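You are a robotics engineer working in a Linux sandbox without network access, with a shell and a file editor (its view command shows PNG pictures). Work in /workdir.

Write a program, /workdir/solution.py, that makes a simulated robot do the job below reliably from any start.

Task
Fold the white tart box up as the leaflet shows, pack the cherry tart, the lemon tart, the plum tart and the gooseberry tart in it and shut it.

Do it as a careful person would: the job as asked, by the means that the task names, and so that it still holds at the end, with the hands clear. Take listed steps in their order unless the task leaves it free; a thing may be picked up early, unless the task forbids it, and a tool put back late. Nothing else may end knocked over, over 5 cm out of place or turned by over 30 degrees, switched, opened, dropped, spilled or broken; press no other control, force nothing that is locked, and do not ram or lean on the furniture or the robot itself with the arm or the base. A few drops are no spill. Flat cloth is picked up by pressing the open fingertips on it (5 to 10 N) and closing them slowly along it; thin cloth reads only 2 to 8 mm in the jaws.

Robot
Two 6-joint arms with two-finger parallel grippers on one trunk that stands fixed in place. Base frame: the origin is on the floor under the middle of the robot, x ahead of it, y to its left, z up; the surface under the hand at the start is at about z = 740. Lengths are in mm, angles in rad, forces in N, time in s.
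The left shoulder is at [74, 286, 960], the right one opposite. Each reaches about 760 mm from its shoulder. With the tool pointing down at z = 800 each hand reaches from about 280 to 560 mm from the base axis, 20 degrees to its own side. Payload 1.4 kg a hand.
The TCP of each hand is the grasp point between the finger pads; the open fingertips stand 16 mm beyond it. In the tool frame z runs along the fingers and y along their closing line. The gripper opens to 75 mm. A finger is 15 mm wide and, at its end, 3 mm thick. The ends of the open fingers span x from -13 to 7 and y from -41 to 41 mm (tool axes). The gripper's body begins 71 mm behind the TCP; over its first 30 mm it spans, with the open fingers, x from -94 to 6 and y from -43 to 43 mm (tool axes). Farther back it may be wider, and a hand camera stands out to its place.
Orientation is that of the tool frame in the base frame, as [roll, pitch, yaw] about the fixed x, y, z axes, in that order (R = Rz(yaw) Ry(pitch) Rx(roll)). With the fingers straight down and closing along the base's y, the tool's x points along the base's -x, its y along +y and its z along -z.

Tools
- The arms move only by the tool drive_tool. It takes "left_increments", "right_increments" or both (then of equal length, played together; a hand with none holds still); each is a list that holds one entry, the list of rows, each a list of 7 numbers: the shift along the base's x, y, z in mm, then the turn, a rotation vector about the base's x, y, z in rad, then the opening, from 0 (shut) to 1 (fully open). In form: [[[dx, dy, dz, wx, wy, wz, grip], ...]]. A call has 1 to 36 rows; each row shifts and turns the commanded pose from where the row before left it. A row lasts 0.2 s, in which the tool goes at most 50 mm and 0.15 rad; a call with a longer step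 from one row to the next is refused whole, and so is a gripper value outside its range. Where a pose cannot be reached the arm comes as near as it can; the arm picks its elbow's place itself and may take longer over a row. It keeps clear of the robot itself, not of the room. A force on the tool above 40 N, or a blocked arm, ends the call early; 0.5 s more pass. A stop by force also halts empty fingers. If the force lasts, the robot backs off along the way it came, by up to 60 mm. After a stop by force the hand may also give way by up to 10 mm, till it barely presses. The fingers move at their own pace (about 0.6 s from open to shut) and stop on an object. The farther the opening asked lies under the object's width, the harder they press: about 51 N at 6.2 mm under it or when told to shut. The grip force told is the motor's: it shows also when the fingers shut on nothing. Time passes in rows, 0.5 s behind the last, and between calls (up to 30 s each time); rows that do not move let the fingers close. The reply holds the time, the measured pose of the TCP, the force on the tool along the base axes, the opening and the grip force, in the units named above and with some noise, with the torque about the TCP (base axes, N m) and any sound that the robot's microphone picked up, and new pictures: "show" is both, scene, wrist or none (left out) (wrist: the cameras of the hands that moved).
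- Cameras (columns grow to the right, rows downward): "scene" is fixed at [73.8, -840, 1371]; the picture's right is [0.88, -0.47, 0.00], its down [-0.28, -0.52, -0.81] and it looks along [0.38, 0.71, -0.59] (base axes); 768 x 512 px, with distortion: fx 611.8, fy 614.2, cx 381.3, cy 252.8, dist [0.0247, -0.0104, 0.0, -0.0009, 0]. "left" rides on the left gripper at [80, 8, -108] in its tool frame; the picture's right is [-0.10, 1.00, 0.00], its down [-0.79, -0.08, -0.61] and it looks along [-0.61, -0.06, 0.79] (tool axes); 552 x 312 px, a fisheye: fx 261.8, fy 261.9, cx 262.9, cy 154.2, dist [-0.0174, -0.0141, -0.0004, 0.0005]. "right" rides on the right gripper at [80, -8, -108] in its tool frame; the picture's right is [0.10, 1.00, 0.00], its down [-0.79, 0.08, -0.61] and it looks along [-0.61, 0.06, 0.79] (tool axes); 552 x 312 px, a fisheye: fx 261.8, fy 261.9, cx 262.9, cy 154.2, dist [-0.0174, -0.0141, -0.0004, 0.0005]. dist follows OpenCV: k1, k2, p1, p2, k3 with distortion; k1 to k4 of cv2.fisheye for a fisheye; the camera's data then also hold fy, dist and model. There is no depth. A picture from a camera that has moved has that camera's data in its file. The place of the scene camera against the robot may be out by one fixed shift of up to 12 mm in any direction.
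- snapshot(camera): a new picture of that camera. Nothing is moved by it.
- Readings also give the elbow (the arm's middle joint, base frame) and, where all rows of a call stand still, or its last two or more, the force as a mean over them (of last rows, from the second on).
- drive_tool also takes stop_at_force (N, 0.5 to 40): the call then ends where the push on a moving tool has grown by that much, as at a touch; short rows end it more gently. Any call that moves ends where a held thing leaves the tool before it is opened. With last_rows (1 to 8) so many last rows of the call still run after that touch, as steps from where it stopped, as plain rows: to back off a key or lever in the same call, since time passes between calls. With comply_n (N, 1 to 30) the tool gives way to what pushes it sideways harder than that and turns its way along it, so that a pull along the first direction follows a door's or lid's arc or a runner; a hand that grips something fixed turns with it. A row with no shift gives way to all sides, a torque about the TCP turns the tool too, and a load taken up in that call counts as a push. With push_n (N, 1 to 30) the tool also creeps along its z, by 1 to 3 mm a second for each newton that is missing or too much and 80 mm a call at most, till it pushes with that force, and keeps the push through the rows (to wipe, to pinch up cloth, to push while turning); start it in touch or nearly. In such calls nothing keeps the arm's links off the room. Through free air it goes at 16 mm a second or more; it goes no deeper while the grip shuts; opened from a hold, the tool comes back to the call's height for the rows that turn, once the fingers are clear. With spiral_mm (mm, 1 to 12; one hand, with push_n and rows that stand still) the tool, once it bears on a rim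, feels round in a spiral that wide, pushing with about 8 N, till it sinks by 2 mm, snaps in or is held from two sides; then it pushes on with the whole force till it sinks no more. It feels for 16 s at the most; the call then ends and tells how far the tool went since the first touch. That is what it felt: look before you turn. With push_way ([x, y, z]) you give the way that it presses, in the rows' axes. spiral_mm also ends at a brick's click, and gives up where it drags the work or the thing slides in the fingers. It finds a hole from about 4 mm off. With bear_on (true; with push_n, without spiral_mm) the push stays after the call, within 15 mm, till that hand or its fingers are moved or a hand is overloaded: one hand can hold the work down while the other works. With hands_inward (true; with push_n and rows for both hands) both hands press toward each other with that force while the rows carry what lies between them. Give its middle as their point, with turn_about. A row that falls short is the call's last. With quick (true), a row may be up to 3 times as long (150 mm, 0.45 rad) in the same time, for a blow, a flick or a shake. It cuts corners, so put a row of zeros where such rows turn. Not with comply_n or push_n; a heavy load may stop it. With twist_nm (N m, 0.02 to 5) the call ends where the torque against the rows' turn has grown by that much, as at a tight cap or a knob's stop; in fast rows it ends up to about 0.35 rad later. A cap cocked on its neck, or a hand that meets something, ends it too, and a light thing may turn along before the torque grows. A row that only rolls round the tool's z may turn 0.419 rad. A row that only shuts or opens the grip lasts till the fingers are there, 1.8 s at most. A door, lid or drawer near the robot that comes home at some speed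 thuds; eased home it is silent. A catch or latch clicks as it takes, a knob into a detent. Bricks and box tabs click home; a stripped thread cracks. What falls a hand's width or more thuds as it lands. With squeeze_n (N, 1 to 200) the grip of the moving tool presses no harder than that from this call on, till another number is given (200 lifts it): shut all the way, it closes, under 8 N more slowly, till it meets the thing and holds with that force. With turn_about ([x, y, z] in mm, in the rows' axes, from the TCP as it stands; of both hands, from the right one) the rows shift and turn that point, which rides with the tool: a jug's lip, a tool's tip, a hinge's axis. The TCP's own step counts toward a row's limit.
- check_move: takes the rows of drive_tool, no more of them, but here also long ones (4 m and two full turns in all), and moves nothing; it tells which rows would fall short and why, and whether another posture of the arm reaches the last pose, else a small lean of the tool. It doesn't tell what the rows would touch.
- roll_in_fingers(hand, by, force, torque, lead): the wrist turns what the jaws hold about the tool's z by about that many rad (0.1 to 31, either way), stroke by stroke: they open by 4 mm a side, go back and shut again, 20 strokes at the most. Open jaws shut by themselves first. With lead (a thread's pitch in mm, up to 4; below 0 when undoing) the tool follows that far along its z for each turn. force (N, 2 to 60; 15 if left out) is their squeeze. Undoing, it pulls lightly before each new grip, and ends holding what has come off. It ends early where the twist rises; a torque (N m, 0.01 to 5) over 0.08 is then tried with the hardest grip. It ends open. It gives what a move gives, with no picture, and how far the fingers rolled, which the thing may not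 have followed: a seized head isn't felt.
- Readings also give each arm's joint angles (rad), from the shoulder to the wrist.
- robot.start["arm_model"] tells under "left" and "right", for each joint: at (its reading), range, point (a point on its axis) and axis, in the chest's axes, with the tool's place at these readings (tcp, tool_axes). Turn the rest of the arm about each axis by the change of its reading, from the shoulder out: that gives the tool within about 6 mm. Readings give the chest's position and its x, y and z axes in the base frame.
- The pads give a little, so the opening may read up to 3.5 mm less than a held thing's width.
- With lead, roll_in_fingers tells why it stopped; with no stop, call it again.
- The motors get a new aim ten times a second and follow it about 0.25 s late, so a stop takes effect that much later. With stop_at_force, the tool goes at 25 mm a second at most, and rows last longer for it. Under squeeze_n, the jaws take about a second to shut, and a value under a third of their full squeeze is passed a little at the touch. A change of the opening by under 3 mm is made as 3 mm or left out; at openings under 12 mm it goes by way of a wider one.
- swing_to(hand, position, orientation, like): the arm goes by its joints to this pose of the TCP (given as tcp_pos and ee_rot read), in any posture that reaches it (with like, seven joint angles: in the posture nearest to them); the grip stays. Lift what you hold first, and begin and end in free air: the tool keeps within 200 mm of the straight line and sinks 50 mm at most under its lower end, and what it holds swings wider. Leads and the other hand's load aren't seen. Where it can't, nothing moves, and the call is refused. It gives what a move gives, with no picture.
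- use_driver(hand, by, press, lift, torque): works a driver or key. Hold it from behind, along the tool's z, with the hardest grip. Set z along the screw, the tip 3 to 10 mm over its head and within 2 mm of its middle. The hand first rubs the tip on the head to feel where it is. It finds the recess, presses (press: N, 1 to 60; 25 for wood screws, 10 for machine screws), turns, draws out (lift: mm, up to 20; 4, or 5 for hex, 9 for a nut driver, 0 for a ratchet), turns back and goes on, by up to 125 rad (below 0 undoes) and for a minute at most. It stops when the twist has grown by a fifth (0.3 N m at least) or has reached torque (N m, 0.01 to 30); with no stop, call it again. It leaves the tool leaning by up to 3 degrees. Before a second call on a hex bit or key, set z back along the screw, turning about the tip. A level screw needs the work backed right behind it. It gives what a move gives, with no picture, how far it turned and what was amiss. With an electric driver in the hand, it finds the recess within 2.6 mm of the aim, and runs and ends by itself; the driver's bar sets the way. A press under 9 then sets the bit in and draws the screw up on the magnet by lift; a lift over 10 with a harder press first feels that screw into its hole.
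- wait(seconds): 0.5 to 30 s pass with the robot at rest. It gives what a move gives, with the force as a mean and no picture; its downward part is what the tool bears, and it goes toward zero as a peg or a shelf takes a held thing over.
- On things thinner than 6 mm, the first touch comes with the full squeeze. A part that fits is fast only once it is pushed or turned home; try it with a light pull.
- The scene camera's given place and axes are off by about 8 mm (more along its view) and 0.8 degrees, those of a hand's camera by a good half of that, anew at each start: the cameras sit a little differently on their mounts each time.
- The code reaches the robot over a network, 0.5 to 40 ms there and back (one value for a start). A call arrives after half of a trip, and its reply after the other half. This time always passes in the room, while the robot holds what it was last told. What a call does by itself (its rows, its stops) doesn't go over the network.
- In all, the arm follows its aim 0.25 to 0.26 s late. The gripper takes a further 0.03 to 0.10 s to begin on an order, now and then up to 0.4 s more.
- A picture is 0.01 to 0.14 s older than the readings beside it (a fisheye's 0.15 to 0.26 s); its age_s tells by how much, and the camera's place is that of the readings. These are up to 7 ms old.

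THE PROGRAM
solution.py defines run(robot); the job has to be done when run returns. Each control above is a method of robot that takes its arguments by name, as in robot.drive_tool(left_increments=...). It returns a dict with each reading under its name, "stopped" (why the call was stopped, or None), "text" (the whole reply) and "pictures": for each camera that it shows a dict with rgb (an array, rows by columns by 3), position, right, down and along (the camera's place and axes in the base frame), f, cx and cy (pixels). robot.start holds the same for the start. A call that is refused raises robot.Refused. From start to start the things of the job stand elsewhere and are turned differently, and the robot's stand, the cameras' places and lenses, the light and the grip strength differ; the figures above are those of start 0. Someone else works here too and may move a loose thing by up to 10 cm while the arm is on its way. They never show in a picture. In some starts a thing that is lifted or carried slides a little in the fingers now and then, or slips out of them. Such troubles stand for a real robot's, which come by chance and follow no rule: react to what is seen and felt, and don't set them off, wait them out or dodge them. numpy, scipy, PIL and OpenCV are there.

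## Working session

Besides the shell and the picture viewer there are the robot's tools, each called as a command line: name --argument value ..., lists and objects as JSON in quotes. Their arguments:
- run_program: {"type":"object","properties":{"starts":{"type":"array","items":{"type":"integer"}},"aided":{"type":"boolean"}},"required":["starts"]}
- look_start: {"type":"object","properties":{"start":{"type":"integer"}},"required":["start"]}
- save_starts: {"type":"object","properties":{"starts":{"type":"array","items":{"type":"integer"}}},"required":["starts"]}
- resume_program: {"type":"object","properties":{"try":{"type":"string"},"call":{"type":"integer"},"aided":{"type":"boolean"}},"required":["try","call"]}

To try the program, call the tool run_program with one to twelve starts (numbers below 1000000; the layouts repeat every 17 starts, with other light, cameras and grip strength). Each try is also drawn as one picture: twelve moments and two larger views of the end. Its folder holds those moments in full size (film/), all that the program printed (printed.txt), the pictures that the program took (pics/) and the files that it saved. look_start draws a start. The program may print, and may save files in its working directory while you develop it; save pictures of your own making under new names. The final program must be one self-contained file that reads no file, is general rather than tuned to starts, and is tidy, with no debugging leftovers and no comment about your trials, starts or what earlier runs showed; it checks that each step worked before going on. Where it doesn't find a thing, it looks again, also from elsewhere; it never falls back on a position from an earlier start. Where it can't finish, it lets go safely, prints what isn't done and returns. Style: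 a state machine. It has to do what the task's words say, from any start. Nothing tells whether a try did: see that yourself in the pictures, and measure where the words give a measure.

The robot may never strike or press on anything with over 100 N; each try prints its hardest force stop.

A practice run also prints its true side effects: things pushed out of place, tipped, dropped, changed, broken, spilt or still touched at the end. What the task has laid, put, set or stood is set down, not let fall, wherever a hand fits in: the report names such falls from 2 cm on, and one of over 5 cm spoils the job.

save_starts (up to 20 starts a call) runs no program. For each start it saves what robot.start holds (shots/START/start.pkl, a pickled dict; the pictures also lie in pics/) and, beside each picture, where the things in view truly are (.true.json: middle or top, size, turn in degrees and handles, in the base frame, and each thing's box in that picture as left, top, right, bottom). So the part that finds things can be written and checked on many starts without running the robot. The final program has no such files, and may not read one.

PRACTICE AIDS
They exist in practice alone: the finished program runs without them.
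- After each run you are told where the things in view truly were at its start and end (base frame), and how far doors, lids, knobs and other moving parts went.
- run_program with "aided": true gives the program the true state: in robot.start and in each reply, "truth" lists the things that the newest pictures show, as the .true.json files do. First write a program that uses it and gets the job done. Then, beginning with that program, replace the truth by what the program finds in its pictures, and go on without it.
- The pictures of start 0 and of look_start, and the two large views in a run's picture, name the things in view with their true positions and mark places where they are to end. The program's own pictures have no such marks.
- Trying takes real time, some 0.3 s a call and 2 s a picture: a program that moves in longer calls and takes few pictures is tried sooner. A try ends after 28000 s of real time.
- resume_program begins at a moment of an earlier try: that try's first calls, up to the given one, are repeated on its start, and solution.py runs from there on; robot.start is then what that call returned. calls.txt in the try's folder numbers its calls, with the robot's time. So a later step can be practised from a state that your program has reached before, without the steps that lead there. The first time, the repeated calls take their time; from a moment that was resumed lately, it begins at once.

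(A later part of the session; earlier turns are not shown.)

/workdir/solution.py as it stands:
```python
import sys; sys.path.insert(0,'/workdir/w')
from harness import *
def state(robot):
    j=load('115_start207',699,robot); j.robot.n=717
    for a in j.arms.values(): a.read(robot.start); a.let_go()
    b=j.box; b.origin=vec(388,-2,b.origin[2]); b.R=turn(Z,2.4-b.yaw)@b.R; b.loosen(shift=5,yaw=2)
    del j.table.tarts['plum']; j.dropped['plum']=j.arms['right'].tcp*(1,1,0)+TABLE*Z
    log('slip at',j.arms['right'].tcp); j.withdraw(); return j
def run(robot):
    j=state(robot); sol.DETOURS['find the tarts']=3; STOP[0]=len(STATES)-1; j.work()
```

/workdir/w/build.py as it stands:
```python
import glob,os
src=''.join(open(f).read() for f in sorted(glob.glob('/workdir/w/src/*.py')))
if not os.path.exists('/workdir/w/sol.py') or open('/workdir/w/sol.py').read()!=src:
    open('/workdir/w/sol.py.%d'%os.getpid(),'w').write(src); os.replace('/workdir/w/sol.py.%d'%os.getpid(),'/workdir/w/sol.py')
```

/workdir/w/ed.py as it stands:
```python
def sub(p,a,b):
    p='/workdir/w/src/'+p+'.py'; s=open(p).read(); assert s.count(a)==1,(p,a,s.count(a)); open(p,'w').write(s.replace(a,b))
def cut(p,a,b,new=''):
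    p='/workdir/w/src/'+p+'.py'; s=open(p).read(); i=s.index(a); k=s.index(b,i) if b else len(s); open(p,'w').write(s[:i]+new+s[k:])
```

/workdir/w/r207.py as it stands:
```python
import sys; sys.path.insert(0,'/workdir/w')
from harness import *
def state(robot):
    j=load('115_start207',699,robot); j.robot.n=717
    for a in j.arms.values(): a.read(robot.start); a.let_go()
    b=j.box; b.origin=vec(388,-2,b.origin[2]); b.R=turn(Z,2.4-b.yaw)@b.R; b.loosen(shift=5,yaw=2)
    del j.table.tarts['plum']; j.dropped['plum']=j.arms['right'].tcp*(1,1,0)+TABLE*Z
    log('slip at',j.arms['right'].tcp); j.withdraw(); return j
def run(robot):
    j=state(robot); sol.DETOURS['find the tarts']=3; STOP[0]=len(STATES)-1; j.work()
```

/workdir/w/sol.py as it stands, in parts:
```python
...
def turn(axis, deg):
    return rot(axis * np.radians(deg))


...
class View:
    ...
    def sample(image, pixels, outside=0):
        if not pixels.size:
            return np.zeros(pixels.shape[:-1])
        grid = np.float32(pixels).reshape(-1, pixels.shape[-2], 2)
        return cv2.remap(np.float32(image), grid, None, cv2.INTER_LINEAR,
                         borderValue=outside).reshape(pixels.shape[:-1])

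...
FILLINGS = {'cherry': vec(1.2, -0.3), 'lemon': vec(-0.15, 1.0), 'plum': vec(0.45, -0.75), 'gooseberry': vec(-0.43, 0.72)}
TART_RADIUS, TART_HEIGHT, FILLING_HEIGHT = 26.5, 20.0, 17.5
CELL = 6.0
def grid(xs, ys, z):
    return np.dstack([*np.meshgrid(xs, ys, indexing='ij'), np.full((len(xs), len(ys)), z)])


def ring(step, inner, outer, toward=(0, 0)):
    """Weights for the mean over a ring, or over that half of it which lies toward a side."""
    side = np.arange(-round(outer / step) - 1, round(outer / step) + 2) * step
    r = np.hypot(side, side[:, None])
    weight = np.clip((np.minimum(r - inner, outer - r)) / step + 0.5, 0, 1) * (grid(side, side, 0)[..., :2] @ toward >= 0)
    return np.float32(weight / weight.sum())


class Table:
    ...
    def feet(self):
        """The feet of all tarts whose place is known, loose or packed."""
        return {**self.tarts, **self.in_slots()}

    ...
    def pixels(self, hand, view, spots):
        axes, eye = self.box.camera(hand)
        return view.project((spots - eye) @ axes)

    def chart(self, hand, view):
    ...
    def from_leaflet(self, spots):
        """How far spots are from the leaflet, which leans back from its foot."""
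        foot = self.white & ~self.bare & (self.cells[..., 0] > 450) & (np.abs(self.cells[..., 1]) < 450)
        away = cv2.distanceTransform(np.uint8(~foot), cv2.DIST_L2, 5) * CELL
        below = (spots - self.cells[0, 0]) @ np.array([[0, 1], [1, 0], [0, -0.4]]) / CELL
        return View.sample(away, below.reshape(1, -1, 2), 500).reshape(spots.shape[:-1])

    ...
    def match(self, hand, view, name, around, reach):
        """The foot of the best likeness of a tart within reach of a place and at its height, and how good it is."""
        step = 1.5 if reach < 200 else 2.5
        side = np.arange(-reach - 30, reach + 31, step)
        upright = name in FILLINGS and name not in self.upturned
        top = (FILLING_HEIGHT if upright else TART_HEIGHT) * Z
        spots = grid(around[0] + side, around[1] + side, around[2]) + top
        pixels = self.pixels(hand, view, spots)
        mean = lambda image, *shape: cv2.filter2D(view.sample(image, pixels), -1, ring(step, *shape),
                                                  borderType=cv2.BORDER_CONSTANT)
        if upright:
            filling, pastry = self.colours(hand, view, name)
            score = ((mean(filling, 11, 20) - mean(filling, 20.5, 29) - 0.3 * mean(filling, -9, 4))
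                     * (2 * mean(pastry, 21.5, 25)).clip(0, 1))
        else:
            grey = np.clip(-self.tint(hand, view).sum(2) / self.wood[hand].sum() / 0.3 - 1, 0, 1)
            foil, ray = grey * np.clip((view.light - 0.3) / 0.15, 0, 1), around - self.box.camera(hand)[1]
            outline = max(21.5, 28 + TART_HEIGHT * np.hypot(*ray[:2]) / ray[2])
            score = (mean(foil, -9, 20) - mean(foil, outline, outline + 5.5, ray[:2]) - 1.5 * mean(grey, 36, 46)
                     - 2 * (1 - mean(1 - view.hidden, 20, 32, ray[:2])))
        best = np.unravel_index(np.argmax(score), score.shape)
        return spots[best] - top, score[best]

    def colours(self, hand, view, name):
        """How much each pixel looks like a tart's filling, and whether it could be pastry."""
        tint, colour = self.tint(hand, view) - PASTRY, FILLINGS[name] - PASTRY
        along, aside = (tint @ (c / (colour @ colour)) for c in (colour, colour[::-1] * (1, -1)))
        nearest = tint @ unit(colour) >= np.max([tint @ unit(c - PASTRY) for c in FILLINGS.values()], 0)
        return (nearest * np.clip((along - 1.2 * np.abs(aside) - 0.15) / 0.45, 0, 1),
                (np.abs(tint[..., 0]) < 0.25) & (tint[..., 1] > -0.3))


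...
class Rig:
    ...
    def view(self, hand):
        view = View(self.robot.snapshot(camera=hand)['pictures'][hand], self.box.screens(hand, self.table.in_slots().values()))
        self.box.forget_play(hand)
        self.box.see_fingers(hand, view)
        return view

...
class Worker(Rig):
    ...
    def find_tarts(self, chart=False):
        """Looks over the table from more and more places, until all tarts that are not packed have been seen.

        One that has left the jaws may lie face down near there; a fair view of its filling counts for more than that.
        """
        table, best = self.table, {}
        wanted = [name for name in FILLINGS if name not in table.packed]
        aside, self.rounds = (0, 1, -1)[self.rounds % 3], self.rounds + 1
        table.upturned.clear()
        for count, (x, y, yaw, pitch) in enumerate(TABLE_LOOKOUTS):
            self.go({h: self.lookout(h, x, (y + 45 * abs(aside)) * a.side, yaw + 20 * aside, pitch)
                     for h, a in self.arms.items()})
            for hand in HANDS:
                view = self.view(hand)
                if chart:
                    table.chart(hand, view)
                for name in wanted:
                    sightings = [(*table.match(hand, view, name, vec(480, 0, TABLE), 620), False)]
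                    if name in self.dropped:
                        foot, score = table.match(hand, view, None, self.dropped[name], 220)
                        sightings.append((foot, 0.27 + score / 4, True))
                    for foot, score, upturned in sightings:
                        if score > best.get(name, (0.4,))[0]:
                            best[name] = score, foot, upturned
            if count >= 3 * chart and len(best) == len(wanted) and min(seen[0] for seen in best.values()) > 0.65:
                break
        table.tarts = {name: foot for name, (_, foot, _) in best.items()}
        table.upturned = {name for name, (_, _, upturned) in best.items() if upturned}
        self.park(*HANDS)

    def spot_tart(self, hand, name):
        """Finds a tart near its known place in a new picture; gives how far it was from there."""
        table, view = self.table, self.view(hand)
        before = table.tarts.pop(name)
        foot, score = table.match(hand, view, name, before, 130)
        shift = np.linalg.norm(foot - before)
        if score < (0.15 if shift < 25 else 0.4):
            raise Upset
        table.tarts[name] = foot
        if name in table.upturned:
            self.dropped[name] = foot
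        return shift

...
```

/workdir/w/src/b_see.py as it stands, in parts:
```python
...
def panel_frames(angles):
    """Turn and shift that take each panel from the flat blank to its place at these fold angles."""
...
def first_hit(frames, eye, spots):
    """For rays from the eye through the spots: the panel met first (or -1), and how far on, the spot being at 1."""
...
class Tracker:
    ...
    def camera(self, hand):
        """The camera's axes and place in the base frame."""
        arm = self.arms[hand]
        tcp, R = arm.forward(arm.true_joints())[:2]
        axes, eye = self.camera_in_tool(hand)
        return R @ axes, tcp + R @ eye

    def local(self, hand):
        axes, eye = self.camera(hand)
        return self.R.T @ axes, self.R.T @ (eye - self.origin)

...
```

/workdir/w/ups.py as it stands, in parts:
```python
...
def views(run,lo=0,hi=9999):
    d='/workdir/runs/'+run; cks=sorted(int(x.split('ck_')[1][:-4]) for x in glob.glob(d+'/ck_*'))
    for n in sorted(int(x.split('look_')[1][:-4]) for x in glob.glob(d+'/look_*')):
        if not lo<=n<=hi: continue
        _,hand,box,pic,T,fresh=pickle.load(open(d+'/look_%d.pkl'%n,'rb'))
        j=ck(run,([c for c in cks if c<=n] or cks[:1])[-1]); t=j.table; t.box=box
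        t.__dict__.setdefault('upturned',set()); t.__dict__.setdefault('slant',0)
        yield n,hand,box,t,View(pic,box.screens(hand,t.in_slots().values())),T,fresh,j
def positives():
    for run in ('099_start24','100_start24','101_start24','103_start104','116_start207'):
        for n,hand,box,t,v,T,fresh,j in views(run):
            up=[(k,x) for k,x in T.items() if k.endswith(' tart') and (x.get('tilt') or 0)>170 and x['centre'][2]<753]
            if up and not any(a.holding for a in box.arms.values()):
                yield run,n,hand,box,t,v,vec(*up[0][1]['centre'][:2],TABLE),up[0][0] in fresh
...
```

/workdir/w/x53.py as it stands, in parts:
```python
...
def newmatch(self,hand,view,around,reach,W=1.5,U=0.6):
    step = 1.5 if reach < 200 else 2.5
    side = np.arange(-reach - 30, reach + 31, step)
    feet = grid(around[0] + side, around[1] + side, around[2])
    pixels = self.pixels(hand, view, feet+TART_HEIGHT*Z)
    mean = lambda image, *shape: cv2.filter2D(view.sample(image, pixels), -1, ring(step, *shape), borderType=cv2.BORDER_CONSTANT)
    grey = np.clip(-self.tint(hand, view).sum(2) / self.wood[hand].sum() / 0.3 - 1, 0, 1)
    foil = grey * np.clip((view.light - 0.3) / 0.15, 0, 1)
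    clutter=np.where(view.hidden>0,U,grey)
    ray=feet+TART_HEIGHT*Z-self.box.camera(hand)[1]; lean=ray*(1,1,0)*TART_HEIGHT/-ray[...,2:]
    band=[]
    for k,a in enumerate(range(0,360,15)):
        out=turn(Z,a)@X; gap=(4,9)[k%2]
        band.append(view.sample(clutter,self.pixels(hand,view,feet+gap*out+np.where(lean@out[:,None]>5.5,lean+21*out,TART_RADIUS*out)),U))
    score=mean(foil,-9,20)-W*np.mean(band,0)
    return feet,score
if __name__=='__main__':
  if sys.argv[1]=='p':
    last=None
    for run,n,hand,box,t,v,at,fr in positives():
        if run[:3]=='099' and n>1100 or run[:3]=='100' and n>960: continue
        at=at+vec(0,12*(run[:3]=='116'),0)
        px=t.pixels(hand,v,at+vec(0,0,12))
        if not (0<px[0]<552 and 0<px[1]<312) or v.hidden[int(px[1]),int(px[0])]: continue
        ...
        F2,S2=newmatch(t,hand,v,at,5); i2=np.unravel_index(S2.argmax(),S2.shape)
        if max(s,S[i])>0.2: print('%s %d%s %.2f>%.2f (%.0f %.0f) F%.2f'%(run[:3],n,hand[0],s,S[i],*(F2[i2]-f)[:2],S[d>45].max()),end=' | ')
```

```bash
cd /workdir/w; sed -n 330,610p src/f_steps.py
```

```text
    def tart_moves(self, name, places):
        """Pairs of a grasp and a way to set the tart down, with the hand as upright as its reach allows.

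        A tart that takes a very slanted hand is only brought nearer.
        """
        foot = self.table.tarts[name]
        arm = self.arms['left' if foot[1] > self.box.origin[1] else 'right']
        for pitch in (5, 18, -12, 30, 40, 50, 58):
            takes = self.ranked(boxed_grasps(self.box, foot, name, arm, pitch) if self.in_carton(foot)
                                else grasps(foot, name, arm, pitch, OPEN))
            puts = self.ranked((places if pitch < 45 else self.asides)(name, arm, pitch)) if takes else []
            yield [(min(takes[0][0], room), (takes[0][1], put)) for room, put in puts[:1]]

    def move_tart(self, name, places):
        take, put = self.accept(self.tart_moves(name, places), 14)
        if self.pick_up(take):
            self.set_down(put)

    def pick_up(self, take):
        """Lifts a tart, unless it turns out to stand elsewhere or higher than it was thought to.

        Fingertips that touch the table would stick and then shut with a jerk, so such a grasp is given up.
        """
        name, hand, arm, tarts = take.tart, take.hand, self.arms[take.hand], self.table.tarts
        self.park(other(hand))
        self.go({hand: take.hover})
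        if self.spot_tart(hand, name) > 25:
            return None
        take = type(take)(tarts[name], *take.variant)
        self.settle({hand: take.near})
        if take.variant[3] < 35 and self.spot_tart(hand, name) > 12:
            return None
        take = type(take)(tarts[name], *take.variant)
        self.follow({hand: [take.near]})
        self.settle({hand: take.down})
        if arm.borne < TOUCH:
            self.follow({hand: [arm.here()._replace(opening=TART_GAP)] * 12}, squeeze_n=TART_SQUEEZE)
        if arm.borne >= TOUCH:
            tarts[name] = take.foot + np.clip(2.5 - arm.shortfall(take.down)[0][2], 2.5, 7) * Z
            self.follow({hand: [arm.here()._replace(opening=take.down.opening)] * 4 + [take.near]})
            return None
        arm.holding, self.grasp_pitch = name, take.variant[3]
        del tarts[name]
        self.check_grip(arm)
        self.follow({hand: [take.down._replace(at=take.down.at + 25 * Z)]}, step=12)
        return take

    def let_down(self, hand, way):
        """Eases the held tart onto what is under it, and opens the jaws."""
        arm = self.arms[hand]
        self.check_grip(arm)
        self.settle({hand: way._replace(at=way.at + 6 * Z)})
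        self.follow({hand: [way] * 3}, step=3)
        if np.linalg.norm(arm.shortfall(way)[0]) > 12:
            raise Upset
        arm.holding = None
        self.follow({hand: [way] * 4})

    def check_grip(self, arm):
        """Waits for the jaws to come to rest on the tart; upsets the step if it is not between them."""
        for _ in range(5):
            if 36 < arm.opening < 56 and arm.grip > 0.7:
                return
            self.follow({arm.name: [arm.here()] * 5})
        self.dropped[arm.holding], arm.holding = arm.tcp * (1, 1, 0) + TABLE * Z, None
        self.follow({arm.name: [arm.here()._replace(opening=OPEN)] * 4})
        raise Upset

    def set_down(self, put):
        box, name, hand, arm = self.box, put.tart, put.hand, self.arms[put.hand]
        boxed, spot = self.in_carton(put.foot), (put.foot - box.origin) @ box.R
        self.park(other(hand))
        self.check_grip(arm)
        goals = [put.near] + [put.hover] * boxed
        self.carry(hand, goals)
        self.check_grip(arm)
        self.go({hand: goals[-1]})
        view = self.look(hand) if boxed else self.view(hand)
        put = Grasp(box.at(spot) if boxed else put.foot, *put.variant, self.grip_point(hand, view))
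        self.follow({hand: [put.hover if boxed else put.near]})
        self.settle({hand: put.near})
        self.let_down(hand, put.down)
        self.follow({hand: [put.near, put.hover]}, step=15)
        self.table.tarts[name] = put.foot
        if boxed:
            self.view_inside()
        else:
            self.spot_tart(hand, name)

    def grip_point(self, hand, view):
        """Where the middle of the held tart's top is in the tool's frame."""
        arm = self.arms[hand]
        tcp, R = arm.forward(arm.true_joints())[:2]
        foot, score = self.table.match(hand, view, arm.holding, tcp + R @ GRIP - TART_HEIGHT * Z, 24)
        slid = (foot + TART_HEIGHT * Z - tcp) @ R - GRIP
        return GRIP + unit(slid) * max(0, np.linalg.norm(slid) - 4) * (score > 0.5)

    def flip_places(self, name, arm, pitch):
        """Ways to set a tart down where the hand has room to lean both ways."""
        spots = self.table.free_spots(50)[::19]
        spots = spots[np.argsort(np.linalg.norm(spots - vec(370, 440 * arm.side, TABLE), axis=1))[:8]]
        return [plan for spot in spots for plan in grasps(spot, name, arm, pitch, OPEN, (0,))]

    def turn_over(self, name):
        """Sets a tart that lies face down on its base again, after taking it to where there is room for that."""
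        free = self.table.free_spots(38)
        options = self.ranked(plan for plan in flips(self.table.tarts[name], name)
                              if cdist([plan.landing], free).min() < 2 * CELL)
        if not options or options[0][0] < 10 - 5 * self.topped_up[name]:
            self.topped_up[name] += 1
            return self.move_tart(name, self.flip_places)
        plan = self.pick_up(options[0][1])
        if plan:
            self.follow({plan.hand: plan.tip}, twist=0.08)
            self.let_down(plan.hand, plan.on_edge)
            self.follow({plan.hand: [plan.on_edge] * 5 + [plan.leave]}, step=15)

    def pack(self):
        """Sees to one more tart: first one that stands askew in the carton, then the farthest, last one face down."""
        tarts, upturned = self.table.tarts, self.table.upturned
        reach = lambda foot: min(np.linalg.norm(foot - arm.root) for arm in self.arms.values())
        name = max(tarts, key=lambda name: (name not in upturned, self.in_carton(tarts[name]), reach(tarts[name])),
                   default=None)
        if name in upturned:
            self.turn_over(name)
        elif name:
            self.move_tart(name, self.slots)
        return len(self.table.packed) == len(FILLINGS)

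    def lid_down(self):
        return self.box['back'] + self.box['lid'] > 160

    def shut(self):
        """Sees from behind how the lid stands; tucks it in if it is open, and else presses it home."""
        box = self.box
        box.guesses = [{}] + [TUCKED] * self.tucked + OPEN_LIDS
        self.park('left')
        self.go({'right': self.lookout('right', *box.at(20, -250, 0)[:2], -10, 0)})
        self.look('right')
        self.park('right')
        return self.press_lid() if self.lid_down() else self.tuck_lid()

    def tuck_lid(self):
        box = self.box
        stop, push = self.choose_pair(lambda hand: stops(box, hand), lid_pushes(box, True))
        tuck = self.choose(tucks(box))
        self.go({stop.hand: stop.hover})
        self.look(stop.hand)
        stop, push, tuck = Stop(box, *stop.variant), LidPush(box, True, *push.variant), Tuck(box, *tuck.variant)
        self.follow({stop.hand: [stop.hover, stop.near]})
        self.settle({stop.hand: stop.press})
        self.go({push.hand: push.hover})
        going = (self.follow({push.hand: [push.near] + push.work[:4]}, step=12)
                 and self.push_along(push.hand, push.work[4:] + [push.home], 7))
        self.release(stop, 20)
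        if going:
            self.swing({tuck.hand: tuck.hover._replace(at=tuck.hover.at + 50 * box.R @ Y)})
            self.follow({tuck.hand: [tuck.hover]})
            self.settle({tuck.hand: tuck.near})
            backing = lambda way: push.home._replace(force=box.R @ Y * max(0, -way.force @ box.R @ Y - 1))
            all(self.follow({tuck.hand: [way], push.hand: [backing(way)]}, step=6) for way in tuck.work)
        self.release(push, 15)
        if going:
            self.release(tuck)
        self.follow({h: [self.above(h, arm.here(), 230)] for h, arm in self.arms.items()})
        box.loosen(shift=6, yaw=2, folds=1)
        self.tucked, self.lid_presses = True, 0

    def press_lid(self):
        """Presses the lid till it is seen to lie level; a tart that shows means that it is not down after all."""
        box = self.box
        self.go({'left': self.above('left', Way(box.at(-65, 65, 0), box.R @ ori(0, 0), OPEN), 150)})
        box.guesses = [{'back': (88, 1.5), 'lid': (lid, 3), 'flap': (180 - lid, 3)} for lid in (84, 89, 94)]
        view = self.look('left')
        if any(self.table.match('left', view, name, box.at(0, 0, CARD), 75)[1] > 0.4 for name in FILLINGS):
            self.tucked = False
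            box.expect('lid', 15, 20)
            return False
        if self.lid_presses and box['back'] + box['lid'] > 179 - 2 * self.lid_presses and box.fit > SURE_FIT:
            return True
        plan = self.choose(lid_presses(box))
        self.follow({plan.hand: [plan.hover, plan.near]})
        self.push_along(plan.hand, plan.work, 12)
        self.robot.wait(seconds=25)
        self.release(plan)
        box.loosen(shift=2, yaw=1)
        self.lid_presses += 1


# ---------------------------------------------------------------- the state machine

# The main line of states: what each is to do, the step with its arguments, and how often it may be tried.
STATES = [('find the things', Folder.find_things, (), 2),
          ('raise a side', Folder.crease, (SIDES, 50), 30),
          *[('raise the ' + name, Folder.raise_side, (name,), 30) for name in SIDES],
          *[('fold in the ' + name, Folder.fold_ear, (name,), 6) for name in EARS],
          ('crease the inner wall', Folder.crease, (['rim'], 58), 30),
          ('raise the front wall', Folder.raise_front, (), 6),
          ('lock the front wall', Folder.lock_front, (), 6),
          *[('fold the ' + name, Folder.crease, ([name], 83), 30) for name in WINGS],
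          ('fold the flap', Folder.crease, (['flap'], 45), 30),
          ('crease the back wall', Folder.crease_back, (), 6),
          ('raise the lid', Folder.raise_lid, (), 5),
          ('pack the tarts', Folder.pack, (), 36),
          ('shut the lid', Folder.shut, (), 14)]
DETOURS = {'find the carton again': 30, 'put the tart down': 8, 'find the tarts': 9, 'bring the carton within reach': 20}


class Job(Folder):
    """Goes through STATES in their order, by way of a detour whenever the carton or a tart is out of place."""

    def __init__(self, robot):
        super().__init__(robot)
        self.stage = 0
        self.tries = Counter()

    def next_state(self):
        carrying = [arm for arm in self.arms.values() if arm.holding]
        if self.stage and not self.carton_seen:
            return 'find the carton again', Job.survey, (140, 28)
        if carrying:
            return 'put the tart down', Job.put_down, (carrying[0],)
        if self.stage and len(self.table.feet()) < len(FILLINGS):
            return 'find the tarts', Job.seek_tarts, ()
        if self.stage and not (self.box.ranges or self.lid_down()) and self.misplaced():
            return 'bring the carton within reach', Job.move_carton, ()
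        return STATES[self.stage][:3]

    def seek_tarts(self):
        if self.box['back'] > 34:
            self.view_inside()
        if len(self.table.feet()) < len(FILLINGS):
            self.find_tarts()

    def put_down(self, arm, anywhere=False):
        """Sets down a tart that is still in the hand: in the carton if that can be done, or else on the table."""
        pitch = self.grasp_pitch
        self.table.tarts[arm.holding] = arm.tcp * (1, 1, 0) + TABLE * Z
        anywhere |= self.box['back'] < 34 or arm.holding in self.table.upturned or self.tries['put the tart down'] > 3
        groups = [self.slots, self.asides][anywhere:]
        put = self.choose(places(arm.holding, arm, pitch) for places in groups)
        del self.table.tarts[arm.holding]
        self.set_down(put)

    def advance(self):
        name, step, arguments = self.next_state()
        self.tries[name] += 1
        if self.tries[name] > DETOURS.get(name, STATES[self.stage][3]):
            raise Trouble('could not ' + name)
        try:
            if step(self, *arguments) and name not in DETOURS:
                self.stage, self.cramped = self.stage + 1, False
        except Upset:
            self.withdraw()
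        if self.carton_seen and step is not Job.survey:
            self.false_alarms = 0

    def work(self):
        try:
            while self.stage < len(STATES):
                self.advance()
            print('The box is folded, packed and shut.')
        except (Trouble, self.robot.Refused) as trouble:
            print('Stopped: %s. Not done: %s.' % (trouble, ', '.join(state[0] for state in STATES[self.stage:])))
        self.withdraw()
        for hand, arm in self.arms.items():
            with contextlib.suppress(Upset):
                if arm.holding:
                    self.put_down(arm, anywhere=True)
            self.park(hand)


def run(robot):
    Job(robot).work()
```

```bash
cd /workdir/w; grep -n "def \|^class " src/b_see.py; grep -n "def first_hit" -A22 src/b_see.py; grep -n "def screens" -A22 src/b_see.py; grep -n "^class View" -A62 src/b_see.py; grep -n "def view" -A14 src/c_move.py
```

```text
8:def mirrored(half):
12:def blank():
38:class Panel:
39:    def __init__(self, name, parent, out, outline):
48:    def holds(self, spots):
65:def panel_frames(angles):
74:def edge_marks(step=7.0):
96:def first_hit(frames, eye, spots):
115:def finger_end(image, guess):
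134:class View:
137:    def __init__(self, picture, spheres):
156:    def spread(self, angle):
160:    def project(self, c):
165:    def rays(self, pixels):
173:    def sample(image, pixels, outside=0):
180:    def edges(self, R, eye, angles, in_picture=True):
217:    def evidence(self, edges, reach):
222:        def profile(image, outside=0):
241:    def fit(self, R0, eye0, angles0, spread, unsure=()):
281:class Tracker:
288:    def __init__(self, arms, start):
302:    def __getitem__(self, name):
306:    def yaw(self):
309:    def at(self, *spot):
312:    def placed(self, name, spot, folds=()):
320:    def outlines(self):
324:    def marks(self):
328:    def moved(self, shift, twist):
334:    def gap(self, spheres, skipped):
345:    def expect(self, name, angle, doubt, between=None):
353:    def loosen(self, shift=0.0, yaw=0.0, folds=0.0):
356:    def camera_in_tool(self, hand):
360:    def camera(self, hand):
367:    def local(self, hand):
371:    def screens(self, hand, tarts):
380:    def correct(self, change):
387:    def forget_play(self, hand):
398:    def see_fingers(self, hand, view):
417:    def sensitivity(self, hand):
431:    def scan(self, hand, view):
446:    def trial(self, hand, view, guess):
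466:    def see_carton(self, hand, view, least=GOOD_FIT):
480:    def search(self, views, reach, twist, step=10.0):
96:def first_hit(frames, eye, spots):
97-    """For rays from the eye through the spots: the panel met first (or -1), and how far on, the spot being at 1."""
98-    depth, who = np.full(len(spots), np.inf), np.full(len(spots), -1)
99-    for p, R, t in zip(PANELS.values(), *frames):
100-        e, d = (eye - t) @ R, (spots - eye) @ R
101-        k = (np.sign(e[2]) * CARD / 2 - e[2]) / np.where(np.abs(d[:, 2]) < 1e-9, 1e-9, d[:, 2])
102-        hit = (k > 0) & (k < depth) & p.holds(e + k[:, None] * d)
103-        depth[hit], who[hit] = k[hit], p.index
104-    return who, depth
105-
106-
107-# ---------------------------------------------------------------- pictures
108-
109-OUTLINE, OVERLAP, GROOVE, BEND, RAW = range(5)
110-EDGE_NOISE = vec(0.6, 1.2, 1.0, 1.5, 0.8)
111-FINGER_ENDS = np.array([vec(6, -40, 17), vec(6, 40, 17)])
112-Edges = namedtuple('Edges', 'mark spot look place across pixel normal worth')
113-
114-
115-def finger_end(image, guess):
116-    """The pixel of a dark fingertip's end, if it stands against something light."""
117-    x0, y0 = int(guess[0]) - 30, int(guess[1]) - 32
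118-    patch = cv2.resize(np.float32(image[y0:y0 + 75, x0:x0 + 60]), None, fx=4, fy=4, interpolation=cv2.INTER_CUBIC)
371:    def screens(self, hand, tarts):
372-        """The spheres that wrap both arms and some tarts, as this hand's camera has them before it."""
373-        axes, eye = self.camera(hand)
374-        spheres = [np.c_[a.hull(a.true_joints(), a.opening), HULL_RADIUS] for a in self.arms.values()]
375-        spheres += [np.r_[a.forward(a.true_joints())[0] - 8 * Z, 33] for a in self.arms.values() if a.holding]
376-        spheres = np.vstack(spheres + [np.r_[foot + 8 * Z, 32] for foot in tarts])
377-        spheres[:, :3] = (spheres[:, :3] - eye) @ axes
378-        return spheres[np.linalg.norm(spheres[:, :3], axis=1) > spheres[:, 3] + 45]
379-
380-    def correct(self, change):
381-        for k, h in enumerate(HANDS):
382-            self.arms[h].errors += change[18 * k:18 * k + 18]
383-        self.R = rot(change[BOX:BOX + 3]) @ self.R
384-        self.origin = self.origin + change[BOX + 3:ANGLES]
385-        self.angles = self.angles + change[ANGLES:]
386-
387-    def forget_play(self, hand):
388-        """The play in the joints is drawn anew, the more so the farther the arm has gone."""
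389-        arm, k = self.arms[hand], 18 * HANDS.index(hand)
390-        play = slice(k + 6, k + 12)
391-        keep = 0.97 * np.exp(-np.linalg.norm(arm.q - self.last_q[hand]) / 0.8)
392-        self.last_q[hand] = arm.q
393-        arm.errors[6:12] *= keep
134:class View:
135-    """A picture from a hand's fisheye camera; `spheres` wrap what may hide the carton, in the camera's frame."""
136-
137-    def __init__(self, picture, spheres):
138-        self.rgb = picture['rgb']
139-        self.focal, self.centre = vec(picture['f'], picture['fy']), vec(picture['cx'], picture['cy'])
140-        self.dist = picture['dist']
141-        log = np.log(cv2.GaussianBlur(self.rgb.astype(np.float32), (0, 0), 0.7) + 4)
142-        self.tint = log[..., :2] - log[..., 1:]
143-        lum, warm, red = log.mean(2), self.tint.sum(2), self.tint[..., 0]
144-        bright = lum > np.percentile(lum, 88)
145-        lum = lum - np.median(lum[bright])
146-        warm, red = (a - np.percentile(a[bright], 30) for a in (warm, red))
147-        self.light, self.blue = np.exp(lum), np.exp(lum - warm / 2)
148-        self.card = np.clip((0.52 - warm) / 0.25, 0, 1) * np.clip((lum + 1.35) / 0.3, 0, 1)
149-        rays = self.rays(np.dstack(np.meshgrid(np.arange(lum.shape[1]), np.arange(lum.shape[0]))))
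150-        covered = lambda more: (rays @ spheres[:, :3].T > np.sqrt(
151-            ((spheres[:, :3] ** 2).sum(1) - (spheres[:, 3] + more) ** 2).clip(0))).any(2)
152-        dark = ((lum < -0.6) & covered(14) | (lum < -1.35)) & (warm < 0.3) & (red < 0.4) | covered(-3)
153-        dark = cv2.morphologyEx(np.uint8(dark), cv2.MORPH_OPEN, np.ones((5, 5)))
154-        self.hidden = np.float32(cv2.dilate(dark, np.ones((7, 7))))
155-
156-    def spread(self, angle):
157-        k, a = self.dist, np.minimum(angle * angle, 2.6)
158-        return 1 + a * (k[0] + a * (k[1] + a * (k[2] + a * k[3])))
159-
160-    def project(self, c):
161-        r = np.hypot(c[..., 0], c[..., 1]) + 1e-9
162-        angle = np.arctan2(r, c[..., 2])
163-        return c[..., :2] * (angle * self.spread(angle) / r)[..., None] * self.focal + self.centre
164-
165-    def rays(self, pixels):
166-        m = (pixels - self.centre) / self.focal
167-        angle = r = np.linalg.norm(m, axis=-1, keepdims=True) + 1e-9
168-        for _ in range(8):
169-            angle = r / self.spread(angle)
170-        return np.concatenate([m * np.sin(angle) / r, np.cos(angle)], -1)
171-
172-    @staticmethod
173-    def sample(image, pixels, outside=0):
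174-        if not pixels.size:
175-            return np.zeros(pixels.shape[:-1])
176-        grid = np.float32(pixels).reshape(-1, pixels.shape[-2], 2)
177-        return cv2.remap(np.float32(image), grid, None, cv2.INTER_LINEAR,
178-                         borderValue=outside).reshape(pixels.shape[:-1])
179-
180-    def edges(self, R, eye, angles, in_picture=True):
181-        """The carton's edges that a camera with axes R at `eye` (both in the carton's frame) should show."""
182-        frames = panel_frames(angles)
183-        placed = lambda v: np.einsum('nij,nj->ni', frames[0][OWNER], v)
184-        dot = lambda a, b: (a * b).sum(1)
185-        along, outward, face = placed(ALONG), placed(OUTWARD), frames[0][OWNER][:, :, 2]
186-        place = placed(SPOT) + frames[1][OWNER]
187-        ray = unit(place - eye)
188-        across = unit(np.cross(along, ray))
189-        across *= np.sign(dot(across, outward))[:, None]
190-        inside = dot(ray, face) < 0
191-        inside &= (KIND != CREASE) | (dot(ray, frames[0][PARENT][:, :, 2]) < 0)
192-        corner = (KIND == CREASE) * np.tan(np.radians(angles[OWNER].clip(0, 100)) / 2)
193-        lip = np.where(inside, CARD / 2, -CARD / 2)[:, None] * (Z - corner[:, None] * OUTWARD)
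194-        place = place + placed(lip)
195-        far = np.linalg.norm(place - eye, axis=1)
196-        depth = first_hit(frames, eye, place - 0.6 * outward)[1]
109:    def view(self, hand):
110-        view = View(self.robot.snapshot(camera=hand)['pictures'][hand], self.box.screens(hand, self.table.in_slots().values()))
111-        self.box.forget_play(hand)
112-        self.box.see_fingers(hand, view)
113-        return view
114-
115-    def settle(self, goals):
116-        """Brings hands that are in free air right to their way points."""
117-        self.follow({h: [goal] for h, goal in goals.items()})
118-        for _ in range(3):
119-            if max([self.arms[h].correct() for h in goals]) < 1.0:
120-                break
121-            self.drive({h: [goal] for h, goal in goals.items()})
```

```bash
cd /workdir/w; export OMP_NUM_THREADS=1 OPENBLAS_NUM_THREADS=1; sed -n 300,370p src/b_see.py; cat > x54.py <<'E'
from ups import *
from x53 import newmatch
tiles=[]; rng=np.random.default_rng(0)
for run in sys.argv[1:]:
    for n,hand,box,t,v,T,fresh,j in views(run):
        if any(a.holding for a in box.arms.values()) or box.camera(hand)[1][2]<TABLE+230: continue
        if rng.random()>0.3: continue
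        t.chart(hand,v) if not t.wood.get(hand,None) is not None else 0
        for y in (-220,220):
            F,S=newmatch(t,hand,v,vec(450,y,TABLE),220)
            ups=[x['centre'] for k,x in T.items() if k.endswith(' tart') and (x.get('tilt') or 0)>170]
            for u in ups: S[np.linalg.norm(F[...,:2]-u[:2],axis=2)<45]=-1
            i=np.unravel_index(S.argmax(),S.shape)
            if S[i]>0.55:
                px=t.pixels(hand,v,F[i]+12*Z)
                R,eye=box.local(hand)
                who,depth=first_hit(panel_frames(box.angles),eye,((F[i]+20*Z-box.origin)@box.R)[None])
                im=cv2.getRectSubPix(v.rgb[...,::-1].copy(),(80,80),tuple(map(float,px))); im=cv2.resize(im,(160,160),interpolation=cv2.INTER_CUBIC)
                cv2.putText(im,'%s %d%s'%(run[:3],n,hand[0]),(2,12),0,0.45,(0,255,255),1); cv2.putText(im,'%.2f w%d L%.0f'%(S[i],who[0],t.from_leaflet(F[i][None])[0]),(2,155),0,0.45,(0,255,255),1); cv2.putText(im,'%.0f %.0f'%tuple(F[i][:2]),(2,30),0,0.45,(0,255,255),1); tiles.append((S[i],im))
print(len(tiles)); tiles=[t for _,t in sorted(tiles,key=lambda x:-x[0])][:40]; tiles+=[0*tiles[0]]*(-len(tiles)%8)
cv2.imwrite('m.png',np.vstack([np.hstack(tiles[i:i+8]) for i in range(0,len(tiles),8)]))
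E
ls -d ../runs/11[2-6]* | tr '\n' ' '; time python x54.py 116_start207 115_start207 103_start104 112_start126 112_start123 112_start127
```

```text
            self.mount[h] = arm.axes.T @ axes, arm.axes.T @ (p['position'] - arm.tcp)

    def __getitem__(self, name):
        return self.angles[INDEX[name]]

    @property
    def yaw(self):
        return np.degrees(np.arctan2(self.R[1, 0], self.R[0, 0]))

    def at(self, *spot):
        return self.origin + self.R @ np.hstack(spot)

    def placed(self, name, spot, folds=()):
        """Where a spot of the flat blank lies, and how its panel is turned, with some folds set to other angles."""
        angles = self.angles.copy()
        for fold, angle in dict(folds).items():
            angles[INDEX[fold]] = angle
        R, t = (f[INDEX[name]] for f in panel_frames(angles))
        return self.at(R @ spot + t), self.R @ R

    def outlines(self):
        return [self.origin + (p.outline @ R.T + t) @ self.R.T
                for p, R, t in zip(PANELS.values(), *panel_frames(self.angles))]

    def marks(self):
        R, t = panel_frames(self.angles)
        return self.origin + (np.einsum('nij,nj->ni', R[OWNER], SPOT) + t[OWNER]) @ self.R.T

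    def moved(self, shift, twist):
        """The carton as it would lie after a shift and a twist."""
        twin = copy.copy(self)
        twin.origin, twin.R = self.origin + shift, turn(Z, twist) @ self.R
        return twin

    def gap(self, spheres, skipped):
        """The least distance from a hand's hull to the panels that stand up."""
        least = np.inf
        local = (spheres - self.origin) @ self.R
        for p, R, t in zip(PANELS.values(), *panel_frames(self.angles)):
            if p.name not in skipped and (p.outline @ R[2] + t[2]).max() > 10:
                c = (local - t) @ R
                away = np.linalg.norm(c - c.clip(p.outline.min(0), p.outline.max(0)), axis=-1)
                least = min(least, (away - HULL_RADIUS + 10 * (HULL[:, 5] != 0)).min())
        return least

    def expect(self, name, angle, doubt, between=None):
        i = ANGLES + INDEX[name]
        self.angles[INDEX[name]] = angle
        self.P[i] = self.P[:, i] = 0
        self.P[i, i] = doubt ** 2
        if between:
            self.ranges[name] = between

    def loosen(self, shift=0.0, yaw=0.0, folds=0.0):
        self.P[BOX:, BOX:] += np.diag(np.r_[0, 0, np.radians(yaw), shift, shift, 0, [folds] * len(PANELS)] ** 2)

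    def camera_in_tool(self, hand):
        (axes, eye), errors = self.mount[hand], self.arms[hand].errors
        return rot(errors[12:15]) @ axes, eye + errors[15:]

    def camera(self, hand):
        """The camera's axes and place in the base frame."""
        arm = self.arms[hand]
        tcp, R = arm.forward(arm.true_joints())[:2]
        axes, eye = self.camera_in_tool(hand)
        return R @ axes, tcp + R @ eye

    def local(self, hand):
        axes, eye = self.camera(hand)
        return self.R.T @ axes, self.R.T @ (eye - self.origin)

../runs/112_start108 ../runs/112_start116 ../runs/112_start119 ../runs/112_start120 ../runs/112_start121 ../runs/112_start123 ../runs/112_start124 ../runs/112_start126 ../runs/112_start127 ../runs/112_start129 ../runs/112_start131 ../runs/112_start146 ../runs/113_start126 ../runs/114_start200 ../runs/114_start201 ../runs/114_start202 ../runs/114_start203 ../runs/114_start204 ../runs/114_start205 ../runs/114_start206 ../runs/114_start207 ../runs/114_start208 ../runs/114_start209 ../runs/115_start207 ../runs/116_start207 4
real	1m13.379s
user	0m57.403s
sys	0m15.420s
```

View /workdir/w/m.png

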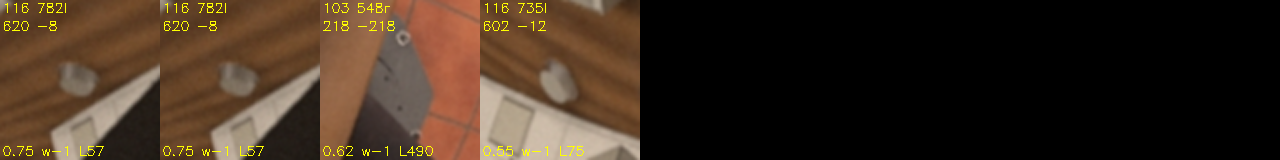

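```bash
cd /workdir/w; export OMP_NUM_THREADS=1 OPENBLAS_NUM_THREADS=1; cat > e_tmp.py <<'E'
from ed import *
sub('b_table','''def ring(step, inner, outer, toward=(0, 0)):
    """Weights for the mean over a ring, or over that half of it which lies toward a side."""
''','''def ring(step, inner, outer):
    """Weights for the mean over a ring."""
''')
sub('b_table',''', 0, 1) * (grid(side, side, 0)[..., :2] @ toward >= 0)
''',''', 0, 1)
''')
cut('b_table','''        top = (FILLING_HEIGHT if upright''','''        mean = lambda image''','''        feet = grid(around[0] + side, around[1] + side, around[2])
        pixels = self.pixels(hand, view, feet + (FILLING_HEIGHT if upright else TART_HEIGHT) * Z)
''')
cut('b_table','''            foil, ray = grey''','''    def colours(''','''            foil = grey * np.clip((view.light - 0.3) / 0.15, 0, 1)
            score = mean(foil, -9, 20) - 1.5 * self.surround(hand, view, np.where(view.hidden > 0, 0.6, grey), feet)
        best = np.unravel_index(np.argmax(score), score.shape)
        return feet[best], score[best]

    def surround(self, hand, view, image, feet):
        """The mean of an image just outside the outline that a tart lying face down at each of these places has."""
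        ray, band = feet + TART_HEIGHT * Z - self.box.camera(hand)[1], []
        lean = ray * (1, 1, 0) * TART_HEIGHT / -ray[..., 2:]
        for angle, margin in zip(range(0, 360, 15), itertools.cycle((4, 9))):
            out = turn(Z, angle) @ X
            outline = np.where(lean @ out[:, None] > TART_RADIUS - BASE_RADIUS, lean + BASE_RADIUS * out, TART_RADIUS * out)
            band.append(view.sample(image, self.pixels(hand, view, feet + outline + margin * out), 0.6))
        return np.mean(band, 0)

''')
sub('b_table','TART_RADIUS, TART_HEIGHT, FILLING_HEIGHT = 26.5, 20.0, 17.5','TART_RADIUS, BASE_RADIUS, TART_HEIGHT, FILLING_HEIGHT = 26.5, 21.0, 20.0, 17.5')
sub('e_job','0.27 + score / 4','0.12 + 0.4 * score')
sub('e_job','if score < (0.15 if shift < 25 else 0.4):','if score < (0.15 if shift < 25 else 0.7 if name in table.upturned else 0.4):')
E
python e_tmp.py; grep -n "BASE_RADIUS" src/*.py | head; cat > x55.py <<'E'
from ups import *
for run,n,hand,box,t,v,at,fr in positives():
    if run[:3]=='099' and n>1100 or run[:3]=='100' and n>960: continue
    px=t.pixels(hand,v,at+vec(0,0,12))
    if not (0<px[0]<552 and 0<px[1]<312) or v.hidden[int(px[1]),int(px[0])]: continue
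    t0=time.time(); f,s=t.match(hand,v,None,at,130); dt=time.time()-t0
    print('%s %d%s z%.0f %.2f (%.0f %.0f)'%(run[:3],n,hand[0],box.camera(hand)[1][2]-TABLE,s,*(f-at)[:2]),end=' | ')
print(dt)
E
python x55.py
```

```text
src/b_table.py:8:TART_RADIUS, BASE_RADIUS, TART_HEIGHT, FILLING_HEIGHT = 26.5, 21.0, 20.0, 17.5
src/b_table.py:121:            outline = np.where(lean @ out[:, None] > TART_RADIUS - BASE_RADIUS, lean + BASE_RADIUS * out, TART_RADIUS * out)
099 803l z258 0.50 (-4 -8) | 099 807l z338 0.91 (-10 6) | 099 808r z410 0.53 (-1 -13) | 099 812l z340 0.86 (-22 18) | 099 818r z288 0.98 (-4 -24) | 099 822l z322 0.90 (-12 8) | 099 823r z404 0.93 (2 -14) | 099 828r z335 0.96 (-18 -24) | 099 833r z318 0.85 (5 -16) | 099 837l z308 0.88 (-12 18) | 099 878r z164 0.98 (6 -6) | 099 883r z106 0.93 (14 -1) | 099 909l z258 0.69 (-7 -4) | 099 914r z416 0.78 (4 -14) | 099 923l z288 0.83 (-13 36) | 099 924r z291 0.58 (-7 -24) | 099 929r z409 0.98 (2 -14) | 099 933l z334 0.87 (-24 34) | 099 938l z267 0.86 (-8 16) | 099 939r z318 0.98 (2 -12) | 099 944r z311 0.67 (-2 -18) | 099 951r z167 0.98 (6 -6) | 099 956r z109 0.89 (18 0) | 099 960r z163 0.81 (11 -6) | 099 965r z105 0.90 (10 -2) | 099 991r z164 0.97 (-2 -13) | 099 995r z105 0.32 (-18 -8) | 099 1008l z334 0.00 (-100 96) | 099 1009r z411 0.46 (4 -7) | 099 1014r z380 0.85 (-6 -12) | 099 1023l z322 -0.07 (143 140) | 099 1029r z340 1.00 (-12 -13) | 099 1038l z308 0.33 (-118 4) | 099 1046r z104 0.71 (-7 -22) | 099 1080r z408 0.97 (-4 -8) | 099 1085r z342 0.58 (-10 -7) | 099 1095r z402 0.35 (8 -12) | 099 1100r z333 1.00 (-12 -12) | 100 878r z165 0.98 (8 -6) | 100 883r z104 0.90 (5 -6) | 100 893r z160 0.98 (10 -7) | 100 898r z110 0.92 (11 -2) | 100 919r z163 0.98 (-2 -14) | 100 923r z249 0.98 (-14 -6) | 100 936l z339 0.31 (-127 -103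) | 100 941l z342 0.24 (-140 -18) | 100 942r z344 0.93 (-8 -12) | 100 946l z287 -0.04 (126 95) | 100 951l z322 0.20 (-142 -22) | 100 957r z340 0.99 (-8 -13) | 101 923r z248 0.95 (-14 -4) | 101 928r z194 0.85 (-13 -2) | 103 682r z407 0.93 (-1 -2) | 103 686l z344 0.85 (-13 11) | 103 687r z345 0.36 (-6 124) | 103 691l z287 0.72 (-4 24) | 103 692r z290 0.33 (-12 -31) | 103 696l z324 0.95 (-2 5) | 103 697r z406 0.97 (-2 -6) | 103 701l z334 0.70 (-10 16) | 103 702r z333 0.31 (-24 -38) | 103 706l z267 0.95 (2 8) | 103 707r z319 0.71 (0 -2) | 103 711l z308 0.92 (-4 12) | 103 712r z310 0.23 (14 134) | 103 719r z221 0.55 (-31 -48) | 103 759r z113 0.71 (5 2) | 103 786r z111 0.72 (11 -2) | 103 790r z169 0.87 (5 -4) | 103 795r z109 0.93 (6 2) | 103 818r z169 0.85 (0 -2) | 103 822r z249 1.00 (-4 0) | 103 825r z192 0.95 (-6 4) | 116 731r z402 0.91 (0 22) | 116 735l z350 0.91 (-12 32) | 116 736r z342 0.21 (11 131) | 116 741r z285 0.54 (0 10) | 116 745l z328 0.96 (-2 24) | 116 746r z395 0.96 (2 22) | 116 751r z328 0.52 (-8 -2) | 116 755l z273 0.96 (2 26) | 116 756r z314 0.67 (6 22) | 116 760l z314 0.94 (-1 30) | 116 761r z306 0.22 (76 -140) | 116 773r z403 0.74 (4 18) | 116 782l z294 0.91 (-2 40) | 116 783r z286 0.66 (-1 12) | 116 788r z397 0.28 (74 -96) | 116 792l z345 0.71 (-13 41) | 116 793r z332 0.58 (-7 6) | 116 797l z272 0.93 (4 24) | 116 798r z264 0.43 (-1 6) | 116 802l z313 0.92 (-2 35) | 116 803r z306 0.50 (-12 -12) | 116 815r z403 0.92 (0 20) | 116 819l z350 0.84 (-8 30) | 116 824l z293 0.94 (-1 36) | 116 825r z286 0.45 (-1 -1) | 116 830r z393 0.97 (0 20) | 116 834l z343 0.94 (-12 38) | 116 835r z333 0.28 (-12 -7) | 116 839l z274 0.95 (4 23) | 116 840r z363 0.98 (5 22) | 116 845r z306 0.33 (66 -103) | 116 881l z225 0.99 (5 23) | 116 886l z162 0.71 (0 20) | 0.09038400650024414
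```

```bash
cd /workdir/w; export OMP_NUM_THREADS=1 OPENBLAS_NUM_THREADS=1; python build.py; cp r207.py ../solution.py; (nohup python dry2.py 0 3 5 7 9 11 13 15 > d1.txt 2>&1 &)
```

```text
(no output)
```

resume_program --try "114_start207" --call 717 --aided true

```text
start 207: the program crashed; ended at 1591 s after 63 calls; force stops 0; side effects: gk tart0 is still touched; picture: runs/117_start207/film.png
truly, at the start (base frame, mm): white tart box middle [397.0, -11.0, 741.0], turned 150.0 degrees; cherry tart middle [326.0, 274.0, 750.0], turned 111.0 degrees; white tart box inside top [396.0, -13.0, 743.0], turned 150.0 degrees; lemon tart middle [484.0, 353.0, 750.0], turned 47.0 degrees; plum tart middle [375.0, -460.0, 750.0], turned 68.0 degrees; gooseberry tart middle [444.0, -302.0, 750.0], turned -10.0 degrees; white tart box right front ear middle [361.0, 140.0, 741.0], turned to -0.0 degrees (shut 90.0, open 0.0); white tart box right side middle [304.0, 43.0, 741.0], turned to 0.0 degrees (shut 90.0, open 0.0); white tart box front wall middle [454.0, 86.0, 741.0], turned to -0.0 degrees (shut 90.0, open 0.0); white tart box wall top middle [468.0, 111.0, 741.0], turned to -0.0 degrees (shut 90.0, open 0.0); white tart box back wall middle [340.0, -108.0, 741.0], turned to -0.0 degrees (shut 90.0, open 0.0); white tart box inner wall middle [483.0, 135.0, 741.0], turned to -0.0 degrees (shut 90.0, open 0.0); white tart box lid middle [285.0, -200.0, 741.0], turned to 0.0 degrees (shut 90.0, open 0.0); white tart box right back ear middle [248.0, -53.0, 741.0], turned to 0.0 degrees (shut 90.0, open 0.0); white tart box right lid wing middle [200.0, -154.0, 741.0], turned to 0.0 degrees (shut 90.0, open 0.0); white tart box left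 back ear middle [432.0, -162.0, 741.0], turned to 0.0 degrees (shut 90.0, open 0.0)
truly, at the end (base frame, mm): white tart box middle [387.0, -12.0, 741.0], turned -179.0 degrees; cherry tart middle [326.0, 273.0, 774.0], turned 111.0 degrees; white tart box inside top [387.0, -14.0, 743.0], turned -179.0 degrees; lemon tart middle [415.0, 13.0, 753.0], turned -110.0 degrees; gooseberry tart middle [353.0, 10.0, 753.0], turned -40.0 degrees; white tart box lid flap middle [391.0, -220.0, 931.0], turned to 54.9 degrees (shut 90.0, open 0.0); white tart box lid middle [391.0, -181.0, 844.0], turned to 12.4 degrees (shut 90.0, open 0.0); white tart box front wall middle [385.0, 75.0, 767.0], turned to 89.4 degrees (shut 90.0, open 0.0); white tart box wall top middle [385.0, 72.0, 793.0], turned to 86.4 degrees (shut 90.0, open 0.0); white tart box right lid wing middle [312.0, -169.0, 858.0], turned to 85.7 degrees (shut 90.0, open 0.0); white tart box inner wall middle [385.0, 68.0, 768.0], turned to 92.8 degrees (shut 90.0, open 0.0); white tart box left lid wing middle [468.0, -165.0, 858.0], turned to 88.7 degrees (shut 90.0, open 0.0); white tart box right side middle [305.0, -14.0, 767.0], turned to 89.0 degrees (shut 90.0, open 0.0); white tart box back wall middle [389.0, -117.0, 759.0], turned to 43.4 degrees (shut 90.0, open 0.0); white tart box left side middle [469.0, -10.0, 767.0], turned to 89.0 degrees (shut 90.0, open 0.0); white tart box right back ear middle [335.0, -96.0, 767.0], turned to 90.0 degrees (shut 90.0, open 0.0)
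truly, parts that move: white tart box right front ear turns from 90 (shut) to 0 (open) degrees: -0 at the start, -0 to 89.6 on the way, 89.6 at the end; white tart box right side turns from 90 (shut) to 0 (open) degrees: 0 at the start, 0 to 89 on the way, 89 at the end; white tart box front wall turns from 90 (shut) to 0 (open) degrees: -0 at the start, -0 to 89.4 on the way, 89.4 at the end; white tart box wall top turns from 90 (shut) to 0 (open) degrees: -0 at the start, -0 to 86.4 on the way, 86.4 at the end; white tart box back wall turns from 90 (shut) to 0 (open) degrees: -0 at the start, -0 to 43.4 on the way, 43.4 at the end; white tart box inner wall turns from 90 (shut) to 0 (open) degrees: -0 at the start, -0 to 92.8 on the way, 92.8 at the end; white tart box lid turns from 90 (shut) to 0 (open) degrees: 0 at the start, 0 to 12.4 on the way, 12.4 at the end; white tart box right back ear turns from 90 (shut) to 0 (open) degrees: 0 at the start, 0 to 90 on the way, 90 at the end
Traceback (most recent call last):
  File "solution.py", line 10, in run
    j=state(robot); sol.DETOURS['find the tarts']=3; STOP[0]=len(STATES)-1; j.work()
                                                                            ~~~~~~^^
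  File "/workdir/w/sol.py", line 2344, in work
    self.advance()
    ~~~~~~~~~~~~^^
  File "/workdir/w/harness.py", line 62, in <lambda>
    old=getattr(cls,name); setattr(cls,name,lambda s,*a,**k:f(old,s,*a,**k))
                                                            ~^^^^^^^^^^^^^^
  File "/workdir/w/harness.py", line 116, in _
    old(j)
    ~~~^^^
  File "/workdir/w/sol.py", line 2334, in advance
    if step(self, *arguments) and name not in DETOURS:
       ~~~~^^^^^^^^^^^^^^^^^^
  File "/workdir/w/sol.py", line 2210, in pack
    self.move_tart(name, self.slots)
    ~~~~~~~~~~~~~~^^^^^^^^^^^^^^^^^^
  File "/workdir/w/sol.py", line 2100, in move_tart
    self.set_down(put)
    ~~~~~~~~~~~~~^^^^^
  File "/workdir/w/sol.py", line 2157, in set_down
    goals = [put.near] + [put.hover] * boxed
                         ~~~~~~~~~~~~^~~~~~~
TypeError: can't multiply sequence by non-int of type 'numpy.bool'
```

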